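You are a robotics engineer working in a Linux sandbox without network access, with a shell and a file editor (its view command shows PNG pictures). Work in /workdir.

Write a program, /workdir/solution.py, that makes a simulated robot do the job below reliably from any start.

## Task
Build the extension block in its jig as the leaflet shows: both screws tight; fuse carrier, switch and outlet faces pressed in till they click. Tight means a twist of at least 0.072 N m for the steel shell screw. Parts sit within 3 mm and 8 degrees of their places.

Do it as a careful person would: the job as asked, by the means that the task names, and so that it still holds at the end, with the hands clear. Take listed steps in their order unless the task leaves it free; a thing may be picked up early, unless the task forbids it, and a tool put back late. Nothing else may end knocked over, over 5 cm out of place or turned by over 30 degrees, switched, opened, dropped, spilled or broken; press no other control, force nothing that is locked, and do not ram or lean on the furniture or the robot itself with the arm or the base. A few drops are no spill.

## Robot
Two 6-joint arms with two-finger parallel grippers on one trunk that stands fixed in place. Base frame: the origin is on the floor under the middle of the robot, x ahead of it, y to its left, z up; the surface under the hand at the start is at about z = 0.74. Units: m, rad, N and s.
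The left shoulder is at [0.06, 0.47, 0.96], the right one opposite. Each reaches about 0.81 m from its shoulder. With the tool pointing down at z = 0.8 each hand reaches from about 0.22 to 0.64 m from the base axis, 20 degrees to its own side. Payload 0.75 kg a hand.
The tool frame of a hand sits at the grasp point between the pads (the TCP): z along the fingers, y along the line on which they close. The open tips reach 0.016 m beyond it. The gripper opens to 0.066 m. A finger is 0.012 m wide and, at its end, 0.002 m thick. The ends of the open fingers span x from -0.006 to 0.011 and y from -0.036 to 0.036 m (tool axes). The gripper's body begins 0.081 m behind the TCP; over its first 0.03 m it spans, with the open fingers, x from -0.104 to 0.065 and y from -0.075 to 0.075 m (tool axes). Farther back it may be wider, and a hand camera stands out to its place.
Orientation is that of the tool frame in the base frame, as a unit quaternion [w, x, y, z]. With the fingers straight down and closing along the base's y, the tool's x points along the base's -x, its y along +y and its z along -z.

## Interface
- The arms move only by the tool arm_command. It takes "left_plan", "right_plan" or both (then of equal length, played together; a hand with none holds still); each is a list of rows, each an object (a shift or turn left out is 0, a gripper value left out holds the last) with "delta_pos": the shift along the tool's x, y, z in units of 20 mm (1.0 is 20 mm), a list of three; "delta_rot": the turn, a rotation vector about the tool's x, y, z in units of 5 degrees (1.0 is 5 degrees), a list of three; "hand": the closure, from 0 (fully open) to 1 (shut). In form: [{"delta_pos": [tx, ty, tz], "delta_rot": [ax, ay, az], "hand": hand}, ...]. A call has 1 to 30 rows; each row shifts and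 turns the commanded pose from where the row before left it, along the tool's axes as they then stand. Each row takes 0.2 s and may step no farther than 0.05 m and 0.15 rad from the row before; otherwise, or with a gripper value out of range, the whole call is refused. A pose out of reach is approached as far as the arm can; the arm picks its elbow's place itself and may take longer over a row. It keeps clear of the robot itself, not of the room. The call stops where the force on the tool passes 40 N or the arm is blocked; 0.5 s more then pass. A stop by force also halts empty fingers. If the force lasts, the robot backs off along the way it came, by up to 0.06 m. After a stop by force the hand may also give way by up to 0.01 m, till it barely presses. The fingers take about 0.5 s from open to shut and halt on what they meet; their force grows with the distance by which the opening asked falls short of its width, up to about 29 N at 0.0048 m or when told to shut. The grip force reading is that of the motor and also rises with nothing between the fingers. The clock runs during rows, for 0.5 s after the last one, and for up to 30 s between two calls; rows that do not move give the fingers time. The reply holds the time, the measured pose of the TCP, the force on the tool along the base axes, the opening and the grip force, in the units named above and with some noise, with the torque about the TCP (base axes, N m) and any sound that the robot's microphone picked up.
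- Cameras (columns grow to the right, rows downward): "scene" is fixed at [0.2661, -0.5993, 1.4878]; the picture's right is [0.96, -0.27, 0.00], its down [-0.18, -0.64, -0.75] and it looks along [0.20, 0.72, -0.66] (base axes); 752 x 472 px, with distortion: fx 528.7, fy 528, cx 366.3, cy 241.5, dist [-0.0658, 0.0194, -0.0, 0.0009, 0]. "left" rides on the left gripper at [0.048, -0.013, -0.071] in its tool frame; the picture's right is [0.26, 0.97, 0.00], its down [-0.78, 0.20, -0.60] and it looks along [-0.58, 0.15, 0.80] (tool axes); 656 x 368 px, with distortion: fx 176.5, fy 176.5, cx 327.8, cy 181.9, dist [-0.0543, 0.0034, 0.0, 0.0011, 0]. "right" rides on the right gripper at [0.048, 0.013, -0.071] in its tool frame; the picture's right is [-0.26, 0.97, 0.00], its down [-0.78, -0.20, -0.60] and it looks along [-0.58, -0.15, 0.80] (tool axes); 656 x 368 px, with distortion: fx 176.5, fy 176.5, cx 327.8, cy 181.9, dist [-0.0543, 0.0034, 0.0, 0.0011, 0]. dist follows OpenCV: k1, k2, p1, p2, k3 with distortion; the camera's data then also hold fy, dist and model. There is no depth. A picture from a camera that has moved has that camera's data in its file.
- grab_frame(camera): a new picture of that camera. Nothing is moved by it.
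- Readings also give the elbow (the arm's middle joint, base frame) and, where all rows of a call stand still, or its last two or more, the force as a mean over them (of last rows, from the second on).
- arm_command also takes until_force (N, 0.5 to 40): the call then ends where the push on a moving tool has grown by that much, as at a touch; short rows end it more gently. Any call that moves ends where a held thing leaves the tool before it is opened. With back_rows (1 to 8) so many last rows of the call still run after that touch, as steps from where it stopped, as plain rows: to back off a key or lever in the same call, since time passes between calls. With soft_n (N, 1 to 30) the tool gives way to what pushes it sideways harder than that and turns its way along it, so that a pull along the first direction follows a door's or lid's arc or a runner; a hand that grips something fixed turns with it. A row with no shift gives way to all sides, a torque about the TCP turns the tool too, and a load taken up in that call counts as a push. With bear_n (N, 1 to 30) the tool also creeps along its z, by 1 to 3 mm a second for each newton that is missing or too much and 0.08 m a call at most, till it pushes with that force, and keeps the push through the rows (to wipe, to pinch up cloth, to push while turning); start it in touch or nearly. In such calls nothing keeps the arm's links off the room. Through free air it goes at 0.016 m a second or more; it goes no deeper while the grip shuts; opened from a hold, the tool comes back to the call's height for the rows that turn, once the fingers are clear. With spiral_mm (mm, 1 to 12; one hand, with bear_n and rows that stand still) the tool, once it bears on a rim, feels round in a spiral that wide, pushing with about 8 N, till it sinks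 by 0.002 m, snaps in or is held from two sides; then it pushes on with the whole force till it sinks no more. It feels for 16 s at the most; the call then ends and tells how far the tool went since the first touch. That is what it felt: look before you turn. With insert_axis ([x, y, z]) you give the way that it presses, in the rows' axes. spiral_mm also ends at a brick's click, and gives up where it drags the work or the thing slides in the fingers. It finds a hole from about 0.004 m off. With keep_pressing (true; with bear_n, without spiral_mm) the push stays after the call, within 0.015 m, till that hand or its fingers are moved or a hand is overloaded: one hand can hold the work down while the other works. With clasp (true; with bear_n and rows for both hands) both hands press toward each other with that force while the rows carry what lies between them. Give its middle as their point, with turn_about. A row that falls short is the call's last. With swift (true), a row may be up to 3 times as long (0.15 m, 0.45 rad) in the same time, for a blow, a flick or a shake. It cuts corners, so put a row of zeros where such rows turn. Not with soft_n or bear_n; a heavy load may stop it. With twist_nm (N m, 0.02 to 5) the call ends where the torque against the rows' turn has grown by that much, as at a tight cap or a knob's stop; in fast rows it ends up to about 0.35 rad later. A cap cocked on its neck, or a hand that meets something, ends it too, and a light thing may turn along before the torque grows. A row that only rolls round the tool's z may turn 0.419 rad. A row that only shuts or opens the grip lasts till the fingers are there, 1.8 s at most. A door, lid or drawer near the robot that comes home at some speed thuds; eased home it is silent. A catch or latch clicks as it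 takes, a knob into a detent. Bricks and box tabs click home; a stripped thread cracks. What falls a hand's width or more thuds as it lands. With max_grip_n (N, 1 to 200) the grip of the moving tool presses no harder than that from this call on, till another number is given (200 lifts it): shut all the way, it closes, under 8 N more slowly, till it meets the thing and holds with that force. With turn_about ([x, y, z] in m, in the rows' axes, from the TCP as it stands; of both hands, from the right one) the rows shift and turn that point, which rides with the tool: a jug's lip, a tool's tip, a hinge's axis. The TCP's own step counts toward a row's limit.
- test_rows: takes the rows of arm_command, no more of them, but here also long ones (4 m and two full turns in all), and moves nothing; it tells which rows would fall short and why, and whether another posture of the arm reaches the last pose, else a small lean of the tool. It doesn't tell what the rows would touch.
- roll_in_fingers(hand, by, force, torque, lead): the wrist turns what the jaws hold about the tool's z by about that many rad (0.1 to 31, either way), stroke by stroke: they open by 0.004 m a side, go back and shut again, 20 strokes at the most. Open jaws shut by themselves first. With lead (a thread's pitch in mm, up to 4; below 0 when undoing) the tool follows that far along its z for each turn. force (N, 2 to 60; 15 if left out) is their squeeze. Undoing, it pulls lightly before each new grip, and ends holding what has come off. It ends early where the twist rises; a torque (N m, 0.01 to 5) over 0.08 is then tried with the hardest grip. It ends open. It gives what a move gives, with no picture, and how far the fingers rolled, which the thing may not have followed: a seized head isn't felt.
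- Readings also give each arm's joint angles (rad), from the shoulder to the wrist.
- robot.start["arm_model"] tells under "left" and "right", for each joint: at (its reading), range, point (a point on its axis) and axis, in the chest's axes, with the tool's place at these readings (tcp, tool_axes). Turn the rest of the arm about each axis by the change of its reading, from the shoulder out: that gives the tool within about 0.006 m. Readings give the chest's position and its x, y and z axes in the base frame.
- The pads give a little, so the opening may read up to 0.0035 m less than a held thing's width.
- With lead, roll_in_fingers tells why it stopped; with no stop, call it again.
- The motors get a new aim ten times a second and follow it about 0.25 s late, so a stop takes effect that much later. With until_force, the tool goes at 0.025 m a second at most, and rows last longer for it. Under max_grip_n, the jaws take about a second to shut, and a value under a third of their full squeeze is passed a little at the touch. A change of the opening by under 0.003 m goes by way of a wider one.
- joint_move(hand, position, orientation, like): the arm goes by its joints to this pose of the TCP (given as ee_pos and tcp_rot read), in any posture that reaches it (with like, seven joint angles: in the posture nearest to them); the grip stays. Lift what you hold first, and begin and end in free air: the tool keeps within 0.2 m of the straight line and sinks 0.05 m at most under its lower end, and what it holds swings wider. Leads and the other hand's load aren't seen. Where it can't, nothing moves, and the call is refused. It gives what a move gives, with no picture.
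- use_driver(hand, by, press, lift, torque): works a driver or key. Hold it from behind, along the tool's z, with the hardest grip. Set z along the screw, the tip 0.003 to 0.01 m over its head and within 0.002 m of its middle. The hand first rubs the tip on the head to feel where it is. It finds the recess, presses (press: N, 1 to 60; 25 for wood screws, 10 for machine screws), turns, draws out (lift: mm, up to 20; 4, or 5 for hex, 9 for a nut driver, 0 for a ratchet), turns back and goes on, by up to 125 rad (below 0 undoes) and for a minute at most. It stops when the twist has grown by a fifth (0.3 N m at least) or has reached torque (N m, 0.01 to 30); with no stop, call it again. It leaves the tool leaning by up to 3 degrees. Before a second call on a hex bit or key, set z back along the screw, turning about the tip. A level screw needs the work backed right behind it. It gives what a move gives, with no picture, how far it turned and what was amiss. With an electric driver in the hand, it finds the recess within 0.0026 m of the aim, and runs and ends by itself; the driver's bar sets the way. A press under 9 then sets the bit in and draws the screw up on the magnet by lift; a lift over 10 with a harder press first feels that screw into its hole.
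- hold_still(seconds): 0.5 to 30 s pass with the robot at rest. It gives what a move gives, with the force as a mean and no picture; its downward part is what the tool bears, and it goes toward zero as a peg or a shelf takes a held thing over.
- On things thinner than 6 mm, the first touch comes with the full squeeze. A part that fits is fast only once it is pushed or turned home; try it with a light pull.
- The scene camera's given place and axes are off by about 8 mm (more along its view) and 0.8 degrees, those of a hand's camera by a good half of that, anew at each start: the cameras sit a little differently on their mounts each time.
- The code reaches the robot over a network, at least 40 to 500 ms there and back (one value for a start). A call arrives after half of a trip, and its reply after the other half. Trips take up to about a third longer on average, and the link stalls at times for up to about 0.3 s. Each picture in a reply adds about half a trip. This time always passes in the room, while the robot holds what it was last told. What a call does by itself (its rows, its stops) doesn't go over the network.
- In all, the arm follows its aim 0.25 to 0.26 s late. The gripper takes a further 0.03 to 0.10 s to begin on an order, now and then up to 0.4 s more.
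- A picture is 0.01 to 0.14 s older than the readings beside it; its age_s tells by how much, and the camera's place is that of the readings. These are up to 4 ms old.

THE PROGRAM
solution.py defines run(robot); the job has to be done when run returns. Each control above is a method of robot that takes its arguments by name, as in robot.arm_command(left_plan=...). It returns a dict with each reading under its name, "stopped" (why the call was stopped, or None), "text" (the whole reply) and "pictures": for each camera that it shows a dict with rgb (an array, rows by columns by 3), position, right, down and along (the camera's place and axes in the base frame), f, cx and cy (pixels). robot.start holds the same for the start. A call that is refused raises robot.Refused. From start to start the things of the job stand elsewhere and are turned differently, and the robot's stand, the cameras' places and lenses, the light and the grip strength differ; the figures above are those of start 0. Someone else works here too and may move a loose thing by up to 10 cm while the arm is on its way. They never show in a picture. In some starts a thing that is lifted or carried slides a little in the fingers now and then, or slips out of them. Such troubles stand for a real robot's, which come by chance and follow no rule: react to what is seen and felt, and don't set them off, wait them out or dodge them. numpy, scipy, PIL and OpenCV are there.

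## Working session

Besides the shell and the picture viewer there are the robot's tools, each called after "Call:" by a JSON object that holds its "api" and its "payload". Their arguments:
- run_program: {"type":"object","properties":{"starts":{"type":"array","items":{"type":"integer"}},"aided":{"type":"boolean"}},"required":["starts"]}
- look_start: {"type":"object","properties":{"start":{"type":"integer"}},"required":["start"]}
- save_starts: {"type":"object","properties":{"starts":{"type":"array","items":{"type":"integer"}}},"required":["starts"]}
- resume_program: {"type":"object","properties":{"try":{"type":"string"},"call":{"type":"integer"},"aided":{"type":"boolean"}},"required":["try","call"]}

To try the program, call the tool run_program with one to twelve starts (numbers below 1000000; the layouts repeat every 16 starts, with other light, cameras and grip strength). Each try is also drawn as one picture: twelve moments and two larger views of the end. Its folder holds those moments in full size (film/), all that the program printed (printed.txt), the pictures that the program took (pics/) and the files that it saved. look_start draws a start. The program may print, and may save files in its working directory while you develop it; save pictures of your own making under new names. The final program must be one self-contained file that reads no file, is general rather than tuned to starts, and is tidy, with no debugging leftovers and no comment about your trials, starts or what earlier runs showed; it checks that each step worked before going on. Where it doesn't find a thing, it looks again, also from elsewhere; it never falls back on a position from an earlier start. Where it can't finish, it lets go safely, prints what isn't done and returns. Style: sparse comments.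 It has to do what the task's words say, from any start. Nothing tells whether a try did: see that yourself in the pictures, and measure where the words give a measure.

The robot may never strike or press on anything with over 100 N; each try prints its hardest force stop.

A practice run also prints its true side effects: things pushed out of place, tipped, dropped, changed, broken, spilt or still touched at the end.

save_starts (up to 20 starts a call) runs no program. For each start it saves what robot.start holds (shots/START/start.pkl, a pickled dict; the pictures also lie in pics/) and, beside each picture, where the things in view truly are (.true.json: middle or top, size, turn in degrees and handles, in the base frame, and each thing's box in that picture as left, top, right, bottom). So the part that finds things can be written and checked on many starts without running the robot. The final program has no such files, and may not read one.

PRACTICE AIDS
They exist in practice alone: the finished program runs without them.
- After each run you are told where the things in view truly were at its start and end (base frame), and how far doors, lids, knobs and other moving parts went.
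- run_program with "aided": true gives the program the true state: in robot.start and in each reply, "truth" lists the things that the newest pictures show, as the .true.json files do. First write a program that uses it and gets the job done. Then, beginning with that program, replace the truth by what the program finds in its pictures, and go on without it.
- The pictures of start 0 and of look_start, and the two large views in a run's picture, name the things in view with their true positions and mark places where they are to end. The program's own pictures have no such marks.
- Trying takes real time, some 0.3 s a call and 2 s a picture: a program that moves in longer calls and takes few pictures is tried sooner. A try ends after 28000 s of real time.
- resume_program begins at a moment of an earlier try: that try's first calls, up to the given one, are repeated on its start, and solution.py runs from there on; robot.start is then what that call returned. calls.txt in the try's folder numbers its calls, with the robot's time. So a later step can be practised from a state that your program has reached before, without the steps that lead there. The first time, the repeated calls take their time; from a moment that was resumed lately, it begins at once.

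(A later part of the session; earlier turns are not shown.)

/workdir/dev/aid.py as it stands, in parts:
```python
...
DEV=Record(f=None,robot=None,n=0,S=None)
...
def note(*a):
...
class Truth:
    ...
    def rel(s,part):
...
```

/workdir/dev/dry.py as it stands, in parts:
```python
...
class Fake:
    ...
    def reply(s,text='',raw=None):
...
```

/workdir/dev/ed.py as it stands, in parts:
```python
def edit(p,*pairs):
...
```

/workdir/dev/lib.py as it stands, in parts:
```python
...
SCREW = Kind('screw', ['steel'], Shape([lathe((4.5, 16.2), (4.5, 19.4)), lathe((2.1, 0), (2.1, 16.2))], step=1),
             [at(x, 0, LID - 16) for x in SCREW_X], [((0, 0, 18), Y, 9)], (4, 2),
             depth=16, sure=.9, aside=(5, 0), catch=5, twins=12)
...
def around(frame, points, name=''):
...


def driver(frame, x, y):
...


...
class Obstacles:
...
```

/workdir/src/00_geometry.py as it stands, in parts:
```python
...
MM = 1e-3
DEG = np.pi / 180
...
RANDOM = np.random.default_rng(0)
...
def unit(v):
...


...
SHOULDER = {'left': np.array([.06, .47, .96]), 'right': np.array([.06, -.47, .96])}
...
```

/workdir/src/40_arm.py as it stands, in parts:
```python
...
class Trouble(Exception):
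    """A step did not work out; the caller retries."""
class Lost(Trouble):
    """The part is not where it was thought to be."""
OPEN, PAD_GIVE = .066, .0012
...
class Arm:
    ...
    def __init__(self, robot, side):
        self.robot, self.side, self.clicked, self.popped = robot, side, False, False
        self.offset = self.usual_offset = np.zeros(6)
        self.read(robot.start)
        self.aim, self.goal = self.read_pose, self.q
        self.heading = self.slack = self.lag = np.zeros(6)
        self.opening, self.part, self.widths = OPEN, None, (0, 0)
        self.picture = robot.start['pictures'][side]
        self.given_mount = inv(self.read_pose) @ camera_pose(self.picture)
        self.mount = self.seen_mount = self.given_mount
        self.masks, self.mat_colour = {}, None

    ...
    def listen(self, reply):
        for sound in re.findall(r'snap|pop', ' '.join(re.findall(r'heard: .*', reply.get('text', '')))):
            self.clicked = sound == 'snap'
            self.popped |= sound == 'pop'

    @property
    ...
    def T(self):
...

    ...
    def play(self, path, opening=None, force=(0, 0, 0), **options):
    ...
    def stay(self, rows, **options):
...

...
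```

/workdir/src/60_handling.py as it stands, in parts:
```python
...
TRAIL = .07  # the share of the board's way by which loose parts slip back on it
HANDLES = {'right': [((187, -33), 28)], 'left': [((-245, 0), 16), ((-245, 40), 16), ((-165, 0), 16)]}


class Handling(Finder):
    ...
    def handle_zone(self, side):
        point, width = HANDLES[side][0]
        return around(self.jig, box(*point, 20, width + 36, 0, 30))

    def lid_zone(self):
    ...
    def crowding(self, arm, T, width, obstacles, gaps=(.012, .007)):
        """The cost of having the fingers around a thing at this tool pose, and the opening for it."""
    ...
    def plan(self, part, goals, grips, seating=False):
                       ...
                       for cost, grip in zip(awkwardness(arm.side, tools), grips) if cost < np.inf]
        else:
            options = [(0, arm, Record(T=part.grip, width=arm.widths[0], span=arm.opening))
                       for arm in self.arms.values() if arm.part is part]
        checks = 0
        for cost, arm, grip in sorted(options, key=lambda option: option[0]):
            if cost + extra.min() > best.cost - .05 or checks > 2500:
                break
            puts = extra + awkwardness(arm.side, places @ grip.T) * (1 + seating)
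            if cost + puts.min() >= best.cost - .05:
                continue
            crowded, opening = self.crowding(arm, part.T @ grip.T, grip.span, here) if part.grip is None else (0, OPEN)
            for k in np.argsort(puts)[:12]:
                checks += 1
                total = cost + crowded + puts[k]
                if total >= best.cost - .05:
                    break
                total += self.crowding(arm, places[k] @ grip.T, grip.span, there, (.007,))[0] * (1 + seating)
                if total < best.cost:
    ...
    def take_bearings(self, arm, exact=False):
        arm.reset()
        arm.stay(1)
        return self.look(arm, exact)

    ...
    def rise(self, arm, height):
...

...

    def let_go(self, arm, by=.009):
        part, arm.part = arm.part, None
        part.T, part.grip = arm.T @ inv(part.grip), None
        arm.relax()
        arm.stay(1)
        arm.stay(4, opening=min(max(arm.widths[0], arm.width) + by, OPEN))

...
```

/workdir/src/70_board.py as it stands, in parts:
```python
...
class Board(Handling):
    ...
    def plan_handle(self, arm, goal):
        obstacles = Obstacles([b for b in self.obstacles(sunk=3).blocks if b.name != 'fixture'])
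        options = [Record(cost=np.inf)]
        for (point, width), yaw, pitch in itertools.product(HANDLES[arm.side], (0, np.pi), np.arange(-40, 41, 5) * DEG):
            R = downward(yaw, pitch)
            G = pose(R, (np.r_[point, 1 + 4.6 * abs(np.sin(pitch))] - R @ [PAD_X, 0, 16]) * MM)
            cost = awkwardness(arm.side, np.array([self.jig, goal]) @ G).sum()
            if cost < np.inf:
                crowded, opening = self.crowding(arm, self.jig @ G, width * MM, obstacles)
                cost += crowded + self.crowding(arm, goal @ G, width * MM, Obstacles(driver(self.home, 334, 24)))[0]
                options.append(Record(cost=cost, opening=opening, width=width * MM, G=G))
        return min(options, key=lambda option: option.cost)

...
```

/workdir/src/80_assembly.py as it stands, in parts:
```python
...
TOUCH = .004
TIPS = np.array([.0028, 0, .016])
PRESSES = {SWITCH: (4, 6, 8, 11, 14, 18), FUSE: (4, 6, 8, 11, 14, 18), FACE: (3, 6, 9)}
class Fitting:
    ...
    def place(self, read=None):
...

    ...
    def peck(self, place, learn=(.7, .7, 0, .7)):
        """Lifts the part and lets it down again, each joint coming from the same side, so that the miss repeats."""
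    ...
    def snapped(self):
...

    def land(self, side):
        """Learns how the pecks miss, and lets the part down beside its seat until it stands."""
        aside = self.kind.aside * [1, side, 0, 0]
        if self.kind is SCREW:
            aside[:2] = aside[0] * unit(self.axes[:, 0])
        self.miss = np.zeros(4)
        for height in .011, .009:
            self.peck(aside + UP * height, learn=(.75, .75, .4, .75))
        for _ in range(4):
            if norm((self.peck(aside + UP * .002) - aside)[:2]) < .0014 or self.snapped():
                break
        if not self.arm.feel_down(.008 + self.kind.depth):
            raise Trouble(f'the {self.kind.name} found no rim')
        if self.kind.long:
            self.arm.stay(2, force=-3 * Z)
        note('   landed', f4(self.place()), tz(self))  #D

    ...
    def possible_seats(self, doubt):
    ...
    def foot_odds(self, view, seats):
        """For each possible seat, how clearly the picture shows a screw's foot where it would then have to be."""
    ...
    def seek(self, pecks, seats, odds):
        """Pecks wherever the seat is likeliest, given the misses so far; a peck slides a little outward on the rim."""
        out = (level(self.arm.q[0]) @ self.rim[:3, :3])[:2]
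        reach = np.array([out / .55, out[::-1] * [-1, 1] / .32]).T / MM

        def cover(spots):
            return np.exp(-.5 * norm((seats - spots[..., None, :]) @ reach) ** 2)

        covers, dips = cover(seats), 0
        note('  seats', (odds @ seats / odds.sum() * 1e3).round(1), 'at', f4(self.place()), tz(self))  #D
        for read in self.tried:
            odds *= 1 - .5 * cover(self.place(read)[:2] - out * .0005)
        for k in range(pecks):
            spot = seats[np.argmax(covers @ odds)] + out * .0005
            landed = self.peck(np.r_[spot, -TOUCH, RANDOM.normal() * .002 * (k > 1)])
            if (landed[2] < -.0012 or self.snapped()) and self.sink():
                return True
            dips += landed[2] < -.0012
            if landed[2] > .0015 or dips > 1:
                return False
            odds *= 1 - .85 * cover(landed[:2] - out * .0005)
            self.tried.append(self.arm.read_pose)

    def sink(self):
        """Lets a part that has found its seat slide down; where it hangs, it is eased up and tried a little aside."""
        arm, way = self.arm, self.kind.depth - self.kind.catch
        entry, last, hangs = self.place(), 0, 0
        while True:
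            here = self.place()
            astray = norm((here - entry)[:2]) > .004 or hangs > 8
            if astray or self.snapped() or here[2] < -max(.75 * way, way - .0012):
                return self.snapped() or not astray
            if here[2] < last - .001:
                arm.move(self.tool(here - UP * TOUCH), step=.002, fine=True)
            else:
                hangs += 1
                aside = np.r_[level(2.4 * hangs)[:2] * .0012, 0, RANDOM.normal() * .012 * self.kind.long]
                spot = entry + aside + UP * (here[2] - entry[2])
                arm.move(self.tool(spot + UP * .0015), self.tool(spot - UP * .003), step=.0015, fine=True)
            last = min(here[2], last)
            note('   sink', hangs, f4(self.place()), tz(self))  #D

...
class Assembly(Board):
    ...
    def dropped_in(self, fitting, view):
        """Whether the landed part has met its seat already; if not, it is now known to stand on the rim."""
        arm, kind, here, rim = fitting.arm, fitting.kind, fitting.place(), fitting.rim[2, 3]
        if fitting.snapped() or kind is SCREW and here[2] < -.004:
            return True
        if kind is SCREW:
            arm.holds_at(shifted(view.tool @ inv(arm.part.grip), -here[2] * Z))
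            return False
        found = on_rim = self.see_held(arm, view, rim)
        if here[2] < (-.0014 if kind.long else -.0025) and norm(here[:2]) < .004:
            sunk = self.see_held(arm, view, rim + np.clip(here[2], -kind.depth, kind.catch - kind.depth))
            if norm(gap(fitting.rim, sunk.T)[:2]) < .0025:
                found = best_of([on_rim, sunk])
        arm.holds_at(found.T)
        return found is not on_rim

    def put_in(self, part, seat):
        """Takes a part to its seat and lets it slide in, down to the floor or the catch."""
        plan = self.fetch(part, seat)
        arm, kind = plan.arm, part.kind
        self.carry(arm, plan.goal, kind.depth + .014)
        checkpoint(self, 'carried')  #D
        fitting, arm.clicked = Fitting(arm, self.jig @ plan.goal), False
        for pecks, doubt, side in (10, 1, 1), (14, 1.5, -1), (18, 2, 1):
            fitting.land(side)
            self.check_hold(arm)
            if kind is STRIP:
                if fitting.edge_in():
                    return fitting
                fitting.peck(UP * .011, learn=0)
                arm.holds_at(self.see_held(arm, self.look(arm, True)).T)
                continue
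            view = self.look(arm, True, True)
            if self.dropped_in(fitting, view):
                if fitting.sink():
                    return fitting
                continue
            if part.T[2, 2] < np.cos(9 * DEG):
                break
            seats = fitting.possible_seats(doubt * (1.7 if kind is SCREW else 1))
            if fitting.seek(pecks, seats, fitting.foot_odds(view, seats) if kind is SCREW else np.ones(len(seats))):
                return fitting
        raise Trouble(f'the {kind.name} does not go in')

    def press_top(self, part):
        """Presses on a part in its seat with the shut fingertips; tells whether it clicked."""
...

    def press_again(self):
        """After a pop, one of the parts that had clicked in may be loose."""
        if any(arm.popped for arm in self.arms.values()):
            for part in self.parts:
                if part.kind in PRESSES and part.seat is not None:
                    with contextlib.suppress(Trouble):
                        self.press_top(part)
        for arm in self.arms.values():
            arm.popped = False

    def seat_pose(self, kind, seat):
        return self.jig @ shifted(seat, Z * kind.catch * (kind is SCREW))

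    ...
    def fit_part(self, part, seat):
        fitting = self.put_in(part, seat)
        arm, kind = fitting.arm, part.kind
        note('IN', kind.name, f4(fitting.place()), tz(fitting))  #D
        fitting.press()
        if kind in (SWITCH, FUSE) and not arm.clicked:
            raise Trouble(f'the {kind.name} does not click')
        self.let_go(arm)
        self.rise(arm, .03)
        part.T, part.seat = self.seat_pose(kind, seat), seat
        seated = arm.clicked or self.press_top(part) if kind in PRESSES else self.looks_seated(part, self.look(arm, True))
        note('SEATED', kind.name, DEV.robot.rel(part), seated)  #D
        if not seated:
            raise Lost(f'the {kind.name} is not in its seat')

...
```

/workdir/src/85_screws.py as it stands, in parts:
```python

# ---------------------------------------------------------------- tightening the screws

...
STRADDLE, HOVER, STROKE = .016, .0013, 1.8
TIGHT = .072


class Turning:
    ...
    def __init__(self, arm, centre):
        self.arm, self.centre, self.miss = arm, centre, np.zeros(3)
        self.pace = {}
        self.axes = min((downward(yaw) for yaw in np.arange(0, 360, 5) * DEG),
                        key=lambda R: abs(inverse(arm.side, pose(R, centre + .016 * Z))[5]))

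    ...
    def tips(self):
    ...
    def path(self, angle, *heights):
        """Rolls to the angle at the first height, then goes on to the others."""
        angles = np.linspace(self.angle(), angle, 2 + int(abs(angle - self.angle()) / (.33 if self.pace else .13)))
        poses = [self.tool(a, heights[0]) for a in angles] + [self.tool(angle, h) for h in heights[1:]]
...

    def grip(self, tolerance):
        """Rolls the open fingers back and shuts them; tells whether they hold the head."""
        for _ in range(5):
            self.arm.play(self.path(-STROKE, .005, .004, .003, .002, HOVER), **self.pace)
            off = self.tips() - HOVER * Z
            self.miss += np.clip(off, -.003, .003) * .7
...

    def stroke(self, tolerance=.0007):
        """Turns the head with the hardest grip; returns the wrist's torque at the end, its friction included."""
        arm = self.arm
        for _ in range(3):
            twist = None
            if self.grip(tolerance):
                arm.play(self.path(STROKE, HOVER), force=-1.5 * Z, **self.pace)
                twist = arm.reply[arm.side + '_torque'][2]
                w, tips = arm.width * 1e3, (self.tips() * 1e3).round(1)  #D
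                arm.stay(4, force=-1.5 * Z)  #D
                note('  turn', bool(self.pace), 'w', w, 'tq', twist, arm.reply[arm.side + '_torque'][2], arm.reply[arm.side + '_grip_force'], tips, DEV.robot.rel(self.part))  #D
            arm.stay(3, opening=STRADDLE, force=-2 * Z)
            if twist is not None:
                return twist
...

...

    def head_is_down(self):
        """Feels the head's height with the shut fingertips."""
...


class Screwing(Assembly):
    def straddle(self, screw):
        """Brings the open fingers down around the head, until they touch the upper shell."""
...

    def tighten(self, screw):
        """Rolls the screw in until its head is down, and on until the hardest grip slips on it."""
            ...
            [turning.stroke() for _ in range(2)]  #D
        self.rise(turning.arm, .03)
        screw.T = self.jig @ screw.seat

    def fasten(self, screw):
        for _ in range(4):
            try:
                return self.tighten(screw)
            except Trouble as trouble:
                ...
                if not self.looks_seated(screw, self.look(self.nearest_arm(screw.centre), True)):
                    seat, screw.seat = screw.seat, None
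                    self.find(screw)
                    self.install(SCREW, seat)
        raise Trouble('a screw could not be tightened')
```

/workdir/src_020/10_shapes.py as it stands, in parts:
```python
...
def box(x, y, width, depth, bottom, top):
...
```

```bash
cd /workdir; for d in runs/021*; do echo $d $(grep -o 'heard: .*' $d/log.txt | sed 's/heard: //' | tr '\n' '|'); done; sed -n 1,60p dev/dry.py; cat dev/dryall.sh; grep -n "FIXTURES\|STOPS\|^BOARD\|FREE_MIDDLE" src/10_shapes.py src/15_parts.py; grep -n "handle\|TROUBLE" runs/021_start22/log.txt | head -5;  grep -h "handle right" runs/02[01]*/log.txt | cut -c1-100
```

```text
runs/021_start17 snap|snap|snap|pop|snap|snap|snap|
runs/021_start20 snap|snap|snap|snap|snap|pop|snap|
runs/021_start22
runs/021_start23 snap|snap|snap|snap|snap|pop|snap|
runs/021_start24 snap|snap|pop|snap|snap|snap|snap|
runs/021_start28 snap|snap|pop|snap|snap|snap|snap|
runs/021_start29 snap|snap|snap|pop|snap|snap|snap|
runs/021_start31 snap|snap|pop|snap|snap|pop|snap|snap|snap|
import os; os.environ['OMP_NUM_THREADS']='1'
import sys; sys.path.insert(0,'/workdir'); sys.path.insert(0,'/workdir/dev')
import traceback, solution, pickle, json, numpy as np
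from solution import *
from scipy.spatial.transform import Rotation as Ro
NM={'grey cord sleeve':SLEEVE,'upper block shell':UPPER,'brass contact strip':STRIP,'blue fuse carrier':FUSE,'black mains switch':SWITCH,'steel shell screw':SCREW,'pink outlet face':FACE}
def truth(n):
    import glob
    from rec import calls
    T=[t for c in('scene','left','right') for t in json.load(open(f'/workdir/shots/{n}/pics/000_{c}.true.json'))['things']]
    f=f'/workdir/dev/data/truth{n}.json'
    if os.path.exists(f): T=json.load(open(f))
    return list({(t['name'],tuple(t['centre'])):t for t in T}.values())
def frame_local(name):
    f=sys._getframe(1)
    while f and name not in f.f_locals: f=f.f_back
    return f and f.f_locals[name]
class Fake:
    Refused=KeyError
    def __init__(s,n):
        s.start=pickle.load(open(f'/workdir/shots/{n}/start.pkl','rb')); s.t=0; s.n=0; s.p=0; s.start['truth']=truth(n)
        s.T={h:quaternion_pose(s.start[h+'_ee_pos'],s.start[h+'_tcp_rot']) for h in SHOULDER}; s.w={h:.066 for h in SHOULDER}
        s.M={h:inv(s.T[h])@camera_pose(s.start['pictures'][h]) for h in SHOULDER}; s.S=None
    def reply(s,text='',raw=None):
        r=dict(s.start,pictures={},stopped=None,time=s.t,text='chest axes'+text); s.n+=1
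        for h,T in s.T.items():
            if s.S and h!=raw: a=s.S.arms[h]; T=forward(h,inverse(h,T)-a.friction(a.goal)-a.lag)
            r[h+'_ee_pos']=T[:3,3].tolist(); r[h+'_tcp_rot']=np.roll(Ro.from_matrix(T[:3,:3]).as_quat(),1).tolist(); r[h+'_gripper_width']=s.w[h]
        return r
    def arm_command(s,**k):
        for h in SHOULDER:
            for r in k.get(h+'_plan',[]):
                assert norm(r['delta_pos'])*.02<=.05 and norm(r['delta_rot'])*5*DEG<=(.45 if k.get('swift') else .15)
                s.T[h]=s.T[h]@pose(rot(np.array(r['delta_rot'])*5*DEG),np.array(r['delta_pos'])*.02); s.t+=.2
                if 'hand' in r: s.w[h]=.066*(1-r['hand'])
                if r.get('hand')==1 and sys._getframe(1).f_code.co_name: s.w[h]=getattr(frame_local('plan'),'width',0)-.001
        s.t+=.5; r=s.reply('\nheard: snap' if frame_local('force') is not None and any(f.name=='press' for f in traceback.extract_stack()) else '')
        if any(f.name=='axial' for f in traceback.extract_stack()): r['text']+='\nheard: pop'
        return r
    def grab_frame(s,camera):
        r=s.reply(); s.p+=1; p=dict(s.start['pictures'][camera])
        if camera!='scene': C=quaternion_pose(r[camera+'_ee_pos'],r[camera+'_tcp_rot'])@s.M[camera]; p.update(position=C[:3,3].tolist(),right=C[:3,0].tolist(),down=C[:3,1].tolist(),along=C[:3,2].tolist())
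        r['pictures']={camera:p}; return r
    def joint_move(s,hand,position,orientation,like=None): s.T[hand]=quaternion_pose(position,orientation); return s.reply(raw=hand)
    def hold_still(s,seconds): return s.reply()
    def roll_in_fingers(s,**k): return s.reply('\nthe twist at the wrist rose')
def fake_scan(S):
    f.S=S; T=f.start['truth']; t=([t for t in T if t['name']=='extension block work board']+[dict(centre=[.505,.045],yaw=-90)])[0]
    S.jig=S.home=at(t['centre'][0]*1e3,t['centre'][1]*1e3,752,t['yaw']*DEG)@at(0,45)
    l=[t for t in T if t['name']=='extension block leaflet'][0]; S.leaflet=inv(S.jig)@at(l['centre'][0]*1e3,l['centre'][1]*1e3,746,l['yaw']*DEG)@at(0,-96.5); S.leaflet_doubt=0
    for a in S.arms.values():
        a.view(); S.go(a,inverse(a.side,PARKED[a.side]))
        for _ in S.tour_half(a): S.views.append(a.look())
POSES=pickle.load(open('/workdir/dev/data/poses.pkl','rb'))
def fake_detect(S,kind,views,others,count,*a):
    return [Record(T=S.jig@T,worth=1.3,flat=True,score=.7,colour=.5) for n,T in POSES[int(sys.argv[1])] if n==kind.name]
def fake_identify(S,kind,views,spot,loose=False,misses=()):
    p=min([p for p in S.parts if p.kind is kind],key=lambda p:norm(p.centre-spot)); return Record(T=p.T,worth=1.3,flat=True,score=.7,colour=.5)
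real_fit=solution.fit
def fake_fit(shapes,T,*a,**k): r=real_fit(shapes,T,*a,**k); r.T=T; r.score=.75; return r
cd /workdir/dev; echo "$@" | tr ' ' '\n' | xargs -P2 -I{} sh -c 'timeout 280 python3 dry.py {} 2>&1 | tail -3 | tr "\n" " "; echo "L{} shifts $(grep -c "set down" /tmp/dry{}/log.txt) $(grep TROUBLE /tmp/dry{}/log.txt | cut -d] -f2 | sort | uniq -c | tr -s " \n" " ") costs $(grep -E "\] pick" /tmp/dry{}/log.txt | sed -E "s/.*pick (.*) (left|right) cost ([0-9.]+).*/\1:\3/" | awk -F: "\$2>3" | tr "\n" " ")"'
src/10_shapes.py:114:FREE_MIDDLE = 0, -107
src/10_shapes.py:116:BOARD_THICKNESS = 12
src/10_shapes.py:118:STOPS = [box(s * 115.5, 0, 10, 28, 0, 6) for s in (-1, 1)] + [box(0, s * 33.5, 100, 10, 0, 6) for s in (-1, 1)]
src/10_shapes.py:119:FIXTURES = ([box(187, -33, 30, 26, 0, 6), box(172, -100, 56, 22, 0, 12), box(237, -107, 30, 30, 0, 58)]
149:[270 541s c43] handle left 0.16 [-248.4    0.    17. ] 14.4 [-0.  -0.6  0.1 -5.5  1.2 -5.3]
150:[272 545s c43] TROUBLE the board could not be taken hold of
155:[283 563s c43] handle left 0.16 [-248.4    0.    17. ] 14.4 [ 0.2  0.2  1.5 -2.2 -4.4  2.6]
156:[285 567s c43] TROUBLE the board could not be taken hold of
161:[295 583s c44] handle left 0.16 [-248.4    0.    17. ] 14.7 [ 1.1  0.1 -0.9 -5.5 -0.1 -1.9]
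[261 663s c202] handle right 0.2 [188.993 -33.     17.636] 27.8 [-1.2  0.8 -1.3  4.3  3.1  4.4]
[1192 2716s c260] handle right 0.19 [182.218 -33.     17.044] 27.7 [-0.4  1.  -1.2  7.4  4.3 -3.1]
[268 717s c155] handle right 0.71 [188.993 -33.     17.636] 27.7 [ 0.2  0.8  0.6  1.4 -3.3 -2.6]
[1541 3835s c332] handle right 0.2 [188.993 -33.     17.636] 28.1 [-0.4 -2.3 -1.  -0.9  3.9  7.4]
[169 404s c102] handle right 0.37 [188.993 -33.     17.636] 27.8 [-0.3 -0.5 -2.1 -6.  -0.9 -0.1]
[673 1447s c192] handle right 0.2 [188.993 -33.     17.636] 27.6 [-0.1  1.   1.   0.2 -4.2 -0.1]
[139 336s c71] handle right 0.28 [188.993 -33.     17.636] 27.8 [0.2 1.  0.3 2.8 5.3 2.7]
[1435 3593s c472] handle right 0.19 [182.218 -33.     17.044] 28.2 [-0.3 -0.3 -1.2  3.4  7.6  1.4]
[236 576s c138] handle right 0.94 [188.993 -33.     17.636] 28.1 [-0.1 -0.2 -1.5  3.2 -0.1  1.5]
[1284 2709s c464] handle right 0.2 [188.993 -33.     17.636] 27.8 [ 0.1  0.1 -0.5  0.  -0.1 -0.2]
[206 497s c136] handle right 0.19 [182.218 -33.     17.044] 27.8 [-0.  -0.6 -1.7 -4.5  0.7 -4.5]
[1668 3561s c693] handle right 0.19 [182.218 -33.     17.044] 21.5 [ 1.5 -0.7  6.6  7.8 -1.6  1.8]
[1678 3575s c693] handle right 0.19 [182.218 -33.     17.044] 21.3 [  2.3   0.2   6.8  -4.8 -12.9   
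[1688 3588s c693] handle right 0.19 [182.218 -33.     17.044] 21.5 [ 2.6  0.4  6.7  8.  -6.4 -3.7]
[1711 3632s c695] handle right 0.19 [182.218 -33.     17.044] 21.4 [ 1.6 -0.8  6.5  6.7 -0.9  7.3]
[1721 3645s c695] handle right 0.19 [182.218 -33.     17.044] 21.8 [ 2.  -0.2  6.6  8.9 -2.   5.8]
[1731 3658s c696] handle right 0.19 [182.218 -33.     17.044] 21.3 [ 1.5 -0.6  6.3 -0.5 -6.   5.3]
[1754 3702s c697] handle right 0.19 [182.218 -33.     17.044] 21.5 [ 1.4  1.1  6.6 -1.6 -8.3 -1.4]
[1764 3716s c698] handle right 0.19 [182.218 -33.     17.044] 21.4 [ 1.2 -0.9  6.4 -0.9 -5.5  4.2]
[1774 3729s c698] handle right 0.19 [182.218 -33.     17.044] 21.7 [  1.1   0.5   7.    1.3 -10.9  -
[1797 3773s c699] handle right 0.19 [182.218 -33.     17.044] 21.5 [  1.4  -0.4   6.7   3.7  -1.4 -1
[1807 3786s c700] handle right 0.19 [182.218 -33.     17.044] 21.6 [ 2.4 -0.3  6.5 -6.9 -8.3  1.1]
[1817 3799s c700] handle right 0.19 [182.218 -33.     17.044] 21.4 [  2.8  -0.3   6.6   0.1 -13.3  -
[1840 3844s c702] handle right 0.19 [182.218 -33.     17.044] 21.6 [  1.5   1.8   6.7   0.3 -12.7   
[1850 3857s c702] handle right 0.19 [182.218 -33.     17.044] 21.7 [  2.9   0.3   6.6  -1.  -11.6  -
[1860 3870s c702] handle right 0.19 [182.218 -33.     17.044] 21.4 [ 1.9 -0.5  6.7 11.5  0.6  0.8]
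[155 344s c71] handle right 0.82 [188.993 -33.     17.636] 27.5 [ 0.5  0.8  0.7 -0.3  3.4  0.8]
[991 2280s c117] handle right 0.2 [188.993 -33.     17.636] 27.8 [ 0.2  0.8 -0.1  2.8  3.9 -2.2]
[164 430s c117] handle right 0.33 [188.993 -33.     17.636] 27.8 [-0.3  0.8  1.5  4.4  3.8  1. ]
[1031 2331s c170] handle right 0.2 [188.993 -33.     17.636] 27.7 [-0.5 -0.2  0.3 -0.5 -0.4  1.1]
[199 423s c43] handle right 4.04 [185.007 -33.     17.636] 28.0 [-0.2  0.7  0.   2.7  1.9  4.7]
[1081 2034s c126] handle right 0.2 [183.6 -33.   17. ] 28.0 [ 0.1  0.6  0.7 11.  -2.8  2.7]
[126 260s c34] handle right 0.19 [182.218 -33.     17.044] 27.8 [-0.6  1.  -1.6  4.7  0.3  3.2]
[977 1766s c52] handle right 0.19 [182.218 -33.     17.044] 27.9 [-0.6 -0.6 -0.4  0.4  2.8  0.3]
[1035 1871s c53] handle right 0.19 [182.218 -33.     17.044] 27.5 [ 0.1  1.1 -0.2 -0.6 -3.4 -3.1]
[164 401s c40] handle right 0.19 [182.218 -33.     17.044] 27.9 [-0.2 -0.2 -0.7 -2.9 -1.3  5.5]
[917 1938s c56] handle right 0.19 [182.218 -33.     17.044] 27.8 [-0.2 -0.3 -0.5 -8.5  3.9 -0.8]
[194 430s c45] handle right 0.42 [188.993 -33.     17.636] 27.9 [-0.4  2.1  1.9  8.   1.8  1.1]
[980 1956s c63] handle right 0.2 [188.993 -33.     17.636] 28.0 [-0.5 -0.3  0.1  4.5  1.8 -3.4]
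[321 744s c107] handle right 0.38 [188.993 -33.     17.636] 28.1 [ 0.6 -0.9  1.6 -4.2  2.  -2. ]
[1117 2287s c129] handle right 0.19 [182.218 -33.     17.044] 27.8 [-0.7 -0.7 -1.2 -1.5  6.6  4.1]
[187 443s c37] handle right 1.71 [188.993 -33.     17.636] 27.9 [-0.2  0.4  0.4 -4.1  0.7 -0.6]
[949 2065s c110] handle right 0.2 [183.6 -33.   17. ] 28.0 [-0.1 -0.6  0.4 -7.1 -3.7 -1.9]
[233 470s c42] handle right 0.72 [188.993 -33.     17.636] 27.7 [-0.1  1.7 -0.8  1.6  5.9  3.1]
[975 1924s c58] handle right 0.2 [188.993 -33.     17.636] 27.7 [-0.6  0.4  0.7  5.   4.2  4.1]
```

```bash
cd /workdir; sed -n 60,120p dev/dry.py; cat dev/ed.py; sed -n 110,125p src/10_shapes.py
```

```text
def fake_fit(shapes,T,*a,**k): r=real_fit(shapes,T,*a,**k); r.T=T; r.score=.75; return r
def fake_feel(s,most):
    if sys._getframe(1).f_code.co_name=='straddle': s.move(shifted(s.T,-.004*Z))
    if sys._getframe(1).f_code.co_name=='land': s.move(shifted(s.T,-(.006 if s.part.kind is STRIP else .002)*Z))
    return True
if __name__=='__main__':
    Survey.scan=fake_scan; Finder.detect=fake_detect; Finder.identify=fake_identify; solution.fit=fake_fit; solution.find_mat=lambda v:Record(T=f.S.jig,score=.7); solution.agreement=lambda *a:(.7,.5); Arm.holds=lambda *a:True; Arm.feel_down=fake_feel; Turning.head_is_down=lambda s:True
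    solution.edge_match=lambda shape,T,views,shifts,*a:-norm(shifts)
    if hasattr(solution,'Lab') and hasattr(solution.Lab,'tz'): solution.Lab.tz=lambda s,arm:(0,0)
    if hasattr(solution,'dry_patch'): solution.dry_patch()
    os.makedirs(f"/tmp/dry{sys.argv[1]}",exist_ok=True); os.chdir(f"/tmp/dry{sys.argv[1]}"); solution.Rec=lambda r:r; solution.picture=lambda *a:0; solution.checkpoint=lambda S,t:note("CHECKPOINT",t); f=Fake(int(sys.argv[1]))
    if hasattr(solution,"resumed"):
        real=solution.resumed
        def resumed(robot,cls,first,state):
            d=pickle.load(open(state,"rb")); f.T={h:v["read_pose"] for h,v in d["arms"].items()}; f.S=real(robot,cls,first,state); return f.S
        solution.resumed=resumed
    solution.run(f); print(sys.argv[1],'cpu',round(time.process_time()),'time',round(f.t),'calls',f.n,'pics',f.p)
def edit(p,*pairs):
    p='/workdir/src/'+p; s=open(p).read()
    for a,b in pairs:
        if isinstance(a,tuple):
            i=s.index(a[0]); j=s.index(a[1],i) if a[1] else len(s); s=s[:i]+b+s[j:]
        else:
            assert a in s,(p,a); s=s.replace(a,b)
    open(p,'w').write(s)
# The jig's frame: origin under the middle of the lower shell, x toward the cord, y away from the robot.
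FLOOR, RIM, LID = 2.6, 16, 30
SCREW_X, FACE_X, FUSE_X, SWITCH_X, SLEEVE_X, STRIP_X, STRIP_Y = (-100, 79), (-71, -37, -3), 28, 56, 97, -37, 9.5
MAT, BOARD = (0, -45, 526, 240), (0, -45, 536, 250)
FREE_MIDDLE = 0, -107
LABEL = box(-205.5, -155, 95, 14, 0, 0)
BOARD_THICKNESS = 12
BENCH_FRONT, BENCH_END = -280, -303
STOPS = [box(s * 115.5, 0, 10, 28, 0, 6) for s in (-1, 1)] + [box(0, s * 33.5, 100, 10, 0, 6) for s in (-1, 1)]
FIXTURES = ([box(187, -33, 30, 26, 0, 6), box(172, -100, 56, 22, 0, 12), box(237, -107, 30, 30, 0, 58)]
            + [box(-205 + x, y, 10, 16, 0, 6) for x in (-40, 40) for y in (0, 40)])
LOWER_SOLIDS = ([slab(220, 56, 6, 0, RIM)]
                + [wall for x in SCREW_X for wall in walls(x, 4.8, 4.8, 2.6, FLOOR, 26.6)]
                + walls(FUSE_X, 12.5, 28.5, 2.7, FLOOR, 9.7) + walls(SWITCH_X, 20.5, 26.5, 2.7, FLOOR, 9.7)
                + walls(SLEEVE_X, 14.5, 18.6, 2.6, FLOOR, 7.1)
                + [box(STRIP_X + x, a * STRIP_Y + b * 2.5, 4.7, 2.4, FLOOR, 9.2) for x in (-44, -16, 16, 44)
```

```bash
cd /workdir; for s in 23 28; do awk '/straddle/{f=1} /pick outlet/{f=0} f' runs/021_start$s/log.txt | grep 'straddle\|turn\|head\|TIGHT\|TROUB' | cut -c1-140 | tail -19; done; for d in runs/021*; do echo $d regrips $(grep -c regrip $d/log.txt) turns $(grep -c ' turn ' $d/log.txt) heads $(grep ' head ' $d/log.txt | awk '{printf "%s ",$5}'); done
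```

```text
[603 1347s c51]   turn True w 7.8 tq 0.08 0.13 24.2 [1.7 0.2 1.1] true [-100.    1.   24.] yaw 227 tilt 0 z [14, 34]
[608 1359s c51]   turn True w 7.4 tq 0.17 0.15 24.4 [ 1.1 -0.2  0.9] true [-100.    1.   24.] yaw 227 tilt 0 z [14, 34]
[623 1386s c51] straddle [-0.5 -0.5 -0.7]
[627 1396s c51]   turn True w 8.0 tq 0.13 0.11 23.8 [-0.3 -0.5  0.3] true [79. -0. 29.] yaw 262 tilt 1 z [19, 39]
[633 1411s c51]   turn True w 8.0 tq 0.09 0.09 24.2 [ 0.4 -0.4  0.8] true [79. -0. 28.] yaw 57 tilt 0 z [18, 38]
[639 1425s c51]   turn True w 8.2 tq 0.05 0.04 23.9 [0.3 0.5 1.2] true [79. -0. 27.] yaw 210 tilt 0 z [17, 37]
[644 1438s c51]   turn True w 7.9 tq 0.12 0.07 24.0 [ 1.2 -1.8  2.2] true [79.  1. 27.] yaw 5 tilt 0 z [17, 37]
[649 1450s c51]   turn True w 8.1 tq 0.07 0.04 24.1 [-0.2  0.3  1.6] true [79. -0. 26.] yaw 159 tilt 0 z [16, 36]
[655 1465s c51]   turn True w 8.1 tq 0.06 0.04 23.7 [0.5 1.3 1.5] true [79.  1. 26.] yaw -46 tilt 0 z [16, 36]
[660 1478s c51]   turn True w 8.0 tq 0.14 0.06 23.7 [ 1.2 -1.1 -0. ] true [79. -0. 26.] yaw 108 tilt 0 z [16, 36]
[665 1490s c51]   turn True w 8.1 tq 0.07 0.07 23.9 [-0.1 -0.3  0.2] true [79. -0. 25.] yaw 261 tilt 0 z [15, 35]
[671 1505s c51]   turn True w 7.7 tq 0.05 0.08 24.2 [-0.6  0.8  1. ] true [79.  1. 25.] yaw 56 tilt 0 z [15, 35]
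[677 1520s c52]   turn True w 7.8 tq 0.08 0.07 24.1 [0.1 0.2 1. ] true [79. -0. 24.] yaw 211 tilt 0 z [14, 34]
[683 1534s c52]   turn True w 7.7 tq 0.1 0.11 24.0 [ 0.1 -0.4  1. ] true [79. -1. 24.] yaw 92 tilt 0 z [14, 34]
[691 1549s c52]   head 3.74 True
[697 1563s c52]   turn True w 7.4 tq 0.13 0.08 23.6 [ 0.6 -0.8  0.9] true [79. -1. 24.] yaw 91 tilt 0 z [14, 34]
[702 1576s c52]   turn True w 7.6 tq 0.14 0.11 23.8 [ 0.2 -0.7  0.8] true [79. -1. 24.] yaw 90 tilt 0 z [14, 34]
[708 1590s c52]   turn True w 7.6 tq 0.07 0.03 24.5 [-0.2 -0.3  0.9] true [79. -0. 24.] yaw 90 tilt 0 z [14, 34]
[709 1592s c52] TIGHT 0.09 0.04 true [79. -0. 24.] yaw 90 tilt 0 z [14, 34]
[893 1853s c124]   turn True w 7.4 tq 0.22 0.17 28.2 [ 1.1 -0.2  1.3] true [-100.   -0.   24.] yaw 70 tilt 0 z [14, 34]
[901 1870s c125]   turn True w 7.8 tq 0.14 0.2 28.9 [0.8 0.1 0.5] true [-100.   -0.   24.] yaw 68 tilt 0 z [14, 34]
[917 1896s c125] straddle [ 0.5  0.2 -0.8]
[921 1906s c125]   turn True w 7.5 tq 0.14 0.09 28.8 [ 1.7 -0.2  0.3] true [79. -1. 28.] yaw 73 tilt 0 z [18, 38]
[927 1919s c125]   turn True w 8.1 tq 0.12 0.07 29.2 [0.5 0.8 0.5] true [79. -1. 28.] yaw 228 tilt 0 z [18, 38]
[932 1931s c125]   turn True w 7.8 tq 0.14 0.16 29.4 [ 2.1 -1.1  1.5] true [79. -1. 27.] yaw 22 tilt 0 z [17, 37]
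[938 1945s c125]   turn True w 7.8 tq 0.09 0.13 29.1 [ 1.4 -0.2  1.7] true [79. -1. 27.] yaw 176 tilt 0 z [17, 37]
[943 1957s c125]   turn True w 7.6 tq 0.17 0.14 28.8 [ 1.1 -0.5  0.2] true [79.  0. 27.] yaw -29 tilt 0 z [17, 37]
[949 1971s c125]   turn True w 8.2 tq 0.13 0.08 28.7 [ 1.2 -0.4  2. ] true [79. -0. 26.] yaw 125 tilt 0 z [16, 36]
[955 1985s c125]   turn True w 7.8 tq 0.16 0.12 29.2 [0.6 0.  1.4] true [79.  0. 26.] yaw -80 tilt 0 z [16, 36]
[960 1996s c125]   turn True w 7.7 tq 0.08 0.07 29.3 [ 1.8 -1.4  0.8] true [79.  0. 25.] yaw 74 tilt 0 z [15, 35]
[968 2014s c125]   turn True w 7.4 tq 0.12 0.13 28.6 [ 0.7 -0.1  1.7] true [79.  0. 25.] yaw 229 tilt 0 z [15, 35]
[974 2028s c125]   turn True w 8.0 tq 0.15 0.15 29.3 [0.1 0.1 0.5] true [79.  0. 25.] yaw 24 tilt 1 z [15, 35]
[983 2048s c126]   turn True w 7.3 tq 0.15 0.16 29.0 [0.  0.9 1.1] true [79.  0. 24.] yaw 265 tilt 0 z [14, 34]
[991 2062s c126]   head 3.85 True
[997 2075s c126]   turn True w 7.4 tq 0.17 0.18 29.1 [ 0.7 -0.4  1.2] true [79.  0. 24.] yaw 263 tilt 0 z [14, 34]
[1003 2089s c126]   turn True w 7.3 tq 0.2 0.14 29.1 [ 0.9 -0.3  1. ] true [79.  0. 24.] yaw 263 tilt 0 z [14, 34]
[1008 2101s c126]   turn True w 7.7 tq 0.18 0.1 29.5 [0.1 0.2 1. ] true [79.  0. 24.] yaw 262 tilt 0 z [14, 34]
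[1009 2102s c126] TIGHT 0.14 0.04 true [79.  0. 24.] yaw 262 tilt 0 z [14, 34]
runs/021_start17 regrips 0 turns 0 heads
runs/021_start20 regrips 50 turns 30 heads 3.92 4.02
runs/021_start22 regrips 0 turns 0 heads
runs/021_start23 regrips 44 turns 30 heads 3.82 3.74
runs/021_start24 regrips 38 turns 30 heads 4.09 3.96
runs/021_start28 regrips 51 turns 30 heads 3.92 3.85
runs/021_start29 regrips 0 turns 0 heads
runs/021_start31 regrips 45 turns 30 heads 3.92 4.15
```

```bash
cd /workdir/dev; cp -r ../src /workdir/dev/src_bak_1530; PYTHONPATH=. python3 - <<'EOF'
from ed import edit
edit('85_screws.py',
("TIGHT = .072\n",""),
("        self.pace = {}\n",""),
("/ (.33 if self.pace else .13))","/ .33)"),
("HOVER), **self.pace)","HOVER), swift=True)"),
(("    def stroke(self","    def head_is_down"),'''    def stroke(self, tolerance=.0007):
        """Turns the head by one stroke of the wrist, with the hardest grip."""
        for _ in range(3):
            held = self.grip(tolerance)
            if held:
                self.arm.play(self.path(STROKE, HOVER), force=-1.5 * Z, swift=True)
                note('  turn', 'w', self.arm.width * 1e3, 'tq', self.arm.reply[self.arm.side + '_torque'][2], (self.tips() * 1e3).round(1), DEV.robot.rel(self.part))  #D
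            self.arm.stay(3, opening=STRADDLE, force=-2 * Z)
            if held:
                return
        raise Lost('the fingers do not find the screw')

'''),
(("    def tighten(self","        self.rise(turning.arm"),'''    def roll_in(self, screw):
        """Rolls the screw in until its head is down, and on until the hardest grip slips on it."""
        turning = self.straddle(screw)
        for _ in range(7):
            turning.stroke(.0018)
        for _ in range(3):
            for _ in range(4):
                turning.stroke()
            if turning.head_is_down():
                break
        else:
            raise Trouble('the screw does not go down')
        for _ in range(2):
            turning.stroke()
        note('TIGHT', DEV.robot.rel(screw))  #D
'''),
("return self.tighten(screw)","return self.roll_in(screw)"),
("    def fasten(self, screw):\n        for _ in range(4):\n","    def screw_in(self, seat):\n        for _ in range(4):\n            screw = next(part for part in self.parts if part.seat is seat)\n"),
("                    seat, screw.seat = screw.seat, None\n","                    screw.seat = None\n"),
("a screw could not be tightened","a screw could not be turned in"),
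("tightening the screws","turning the screws in with the fingers"),
)
edit('40_arm.py',
("self.robot, self.side, self.clicked, self.popped = robot, side, False, False","self.robot, self.side, self.clicked, self.clicks = robot, side, False, 0"),
("            self.popped |= sound == 'pop'\n","            self.clicks += 1 if self.clicked else -1\n"),
)
edit('60_handling.py',
("HANDLES = {'right': [((187, -33), 28)], 'left': [((-245, 0), 16), ((-245, 40), 16), ((-165, 0), 16)]}\n",
 "HANDLES = {'right': [((187, -33), 28), ((152, -100), 22)], 'left': [((-245, 0), 16), ((-245, 40), 16), ((-165, 0), 16)]}\nHANDLE_ZONES = {'right': box(172, -65, 52, 128, 0, 30), 'left': box(-245, 0, 20, 52, 0, 30)}\n"),
("        point, width = HANDLES[side][0]\n        return around(self.jig, box(*point, 20, width + 36, 0, 30))\n","        return around(self.jig, HANDLE_ZONES[side])\n"),
("* (1 + seating)\n            if cost + puts.min()","* (1 + seating)\n            puts += .7 * sway(arm.side, places @ grip.T) * (seating and kind is SCREW)\n            if cost + puts.min()"),
("    def let_go(self, arm, by=.009):","    def let_go(self, arm, by=.009, push=0):"),
("        arm.stay(1)\n        arm.stay(4, opening=min(max(arm.widths[0], arm.width) + by, OPEN))","        if not push:\n            arm.stay(1)\n        arm.stay(4, opening=min(max(arm.widths[0], arm.width) + by, OPEN), force=-push * Z)"),
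)
open('/workdir/src/00_geometry.py','a').write('''
def sway(side, T):
    """How much a part pinched at each tool pose would swing when the hand yields outward, as it does under a push."""
    return np.abs((unit((T[..., :3, 3] - SHOULDER[side]) * [1, 1, 0]) * T[..., :3, 0]).sum(-1))

''')
edit('70_board.py',
("                cost += crowded + self.crowding(arm, goal @ G, width * MM, Obstacles(driver(self.home, 334, 24)))[0]\n","                cost += crowded + self.crowding(arm, goal @ G, width * MM, drivers)[0]\n"),
("        options = [Record(cost=np.inf)]\n","        drivers, options = Obstacles(driver(self.home, 334, 24) + driver(goal, 237, -107)), [Record(cost=np.inf)]\n"),
)
edit('80_assembly.py',
("            landed = self.peck(np.r_[spot, -TOUCH, RANDOM","            landed = self.peck(np.r_[spot, -touch, RANDOM"),
("        covers, dips = cover(seats), 0\n","        covers, touch, dips = cover(seats), TOUCH - .001 * (self.kind is SCREW), int(self.kind is SCREW)\n"),
("learn=(.75, .75, .4, .75))","learn=(.75, .75, .5, .75))"),
("""                return self.snapped() or not astray
""","""                return self.snapped() or not astray
            if self.kind is SCREW and hangs > 1 and not -.0065 < here[2] < -.0026:
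                return here[2] < -.0065
"""),
("kind is SCREW and here[2] < -.004:","kind is SCREW and here[2] < -.003:"),
("""            if part.T[2, 2] < np.cos(9 * DEG):
                break
            seats = fitting.possible_seats(doubt * (1.7 if kind is SCREW else 1))
            if fitting.seek(pecks, seats, fitting.foot_odds(view, seats) if kind is SCREW else np.ones(len(seats))):
                return fitting
""","""            if part.T[2, 2] < np.cos(9 * DEG):
                break
            seats = fitting.possible_seats(doubt)
            if fitting.seek(pecks, seats, fitting.foot_odds(view, seats) if kind is SCREW else np.ones(len(seats))):
                return fitting
            if kind is SCREW and fitting.place()[2] < -.001:
                break
"""),
("        for pecks, doubt, side in (10, 1, 1), (14, 1.5, -1), (18, 2, 1):\n","        for pecks, doubt, side in SCREW_SEARCHES if kind is SCREW else SEARCHES:\n"),
("TIPS = np.array(","SEARCHES, SCREW_SEARCHES = ((10, 1, 1), (14, 1.5, -1), (18, 2, 1)), ((6, 1.7, 1), (6, 2.6, 1))\nTIPS = np.array("),
(("    def press_again","    def seat_pose"),'''    def press_again(self):
        """Each part that is in has clicked once more than it has popped; if the count is short, one is loose."""
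        parts = [part for part in self.parts if part.kind in PRESSES and part.seat is not None]
        for part in parts:
            if sum(arm.clicks for arm in self.arms.values()) < len(parts):
                with contextlib.suppress(Trouble):
                    self.press_top(part)

'''),
("        self.let_go(arm)\n        self.rise(arm, .03)\n        part.T, part.seat","        self.let_go(arm, push=2.5 * (kind in PRESSES))\n        self.rise(arm, .03)\n        part.T, part.seat"),
)
EOF
tail -12 ../src/00_geometry.py; head -3 ../src/10_shapes.py; grep -n "def unit" -A3 ../src/00_geometry.py;  grep -n "def norm" -A3 ../src/00_geometry.py
```

```text
    q = inverse(side, T)
    bend, wrist, roll, slant = q[..., 2], q[..., 4], np.abs(q[..., 5]), 1 + T[..., 2, 2]
    excess = [3 * (.85 - bend), 12 * (.66 - bend), 4 * (bend - 2.1), 4 * (.65 - wrist), 2 * (roll - 2.5)]
    possible = allowed(q) & (bend > .54) & (wrist > .4) & (roll < 2.8) & (slant < .5)
    return np.where(possible, np.maximum(excess, 0).sum(0) + 4 * slant, np.inf)



def sway(side, T):
    """How much a part pinched at each tool pose would swing when the hand yields outward, as it does under a push."""
    return np.abs((unit((T[..., :3, 3] - SHOULDER[side]) * [1, 1, 0]) * T[..., :3, 0]).sum(-1))

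# ---------------------------------------------------------------- shapes (mm)

def box(x, y, width, depth, bottom, top):
70:def unit(v):
71-    return v / (norm(v)[..., None] + 1e-12)
72-
73-
66:def norm(v):
67-    return np.sqrt(np.einsum('...k,...k', v, v))
68-
69-
```

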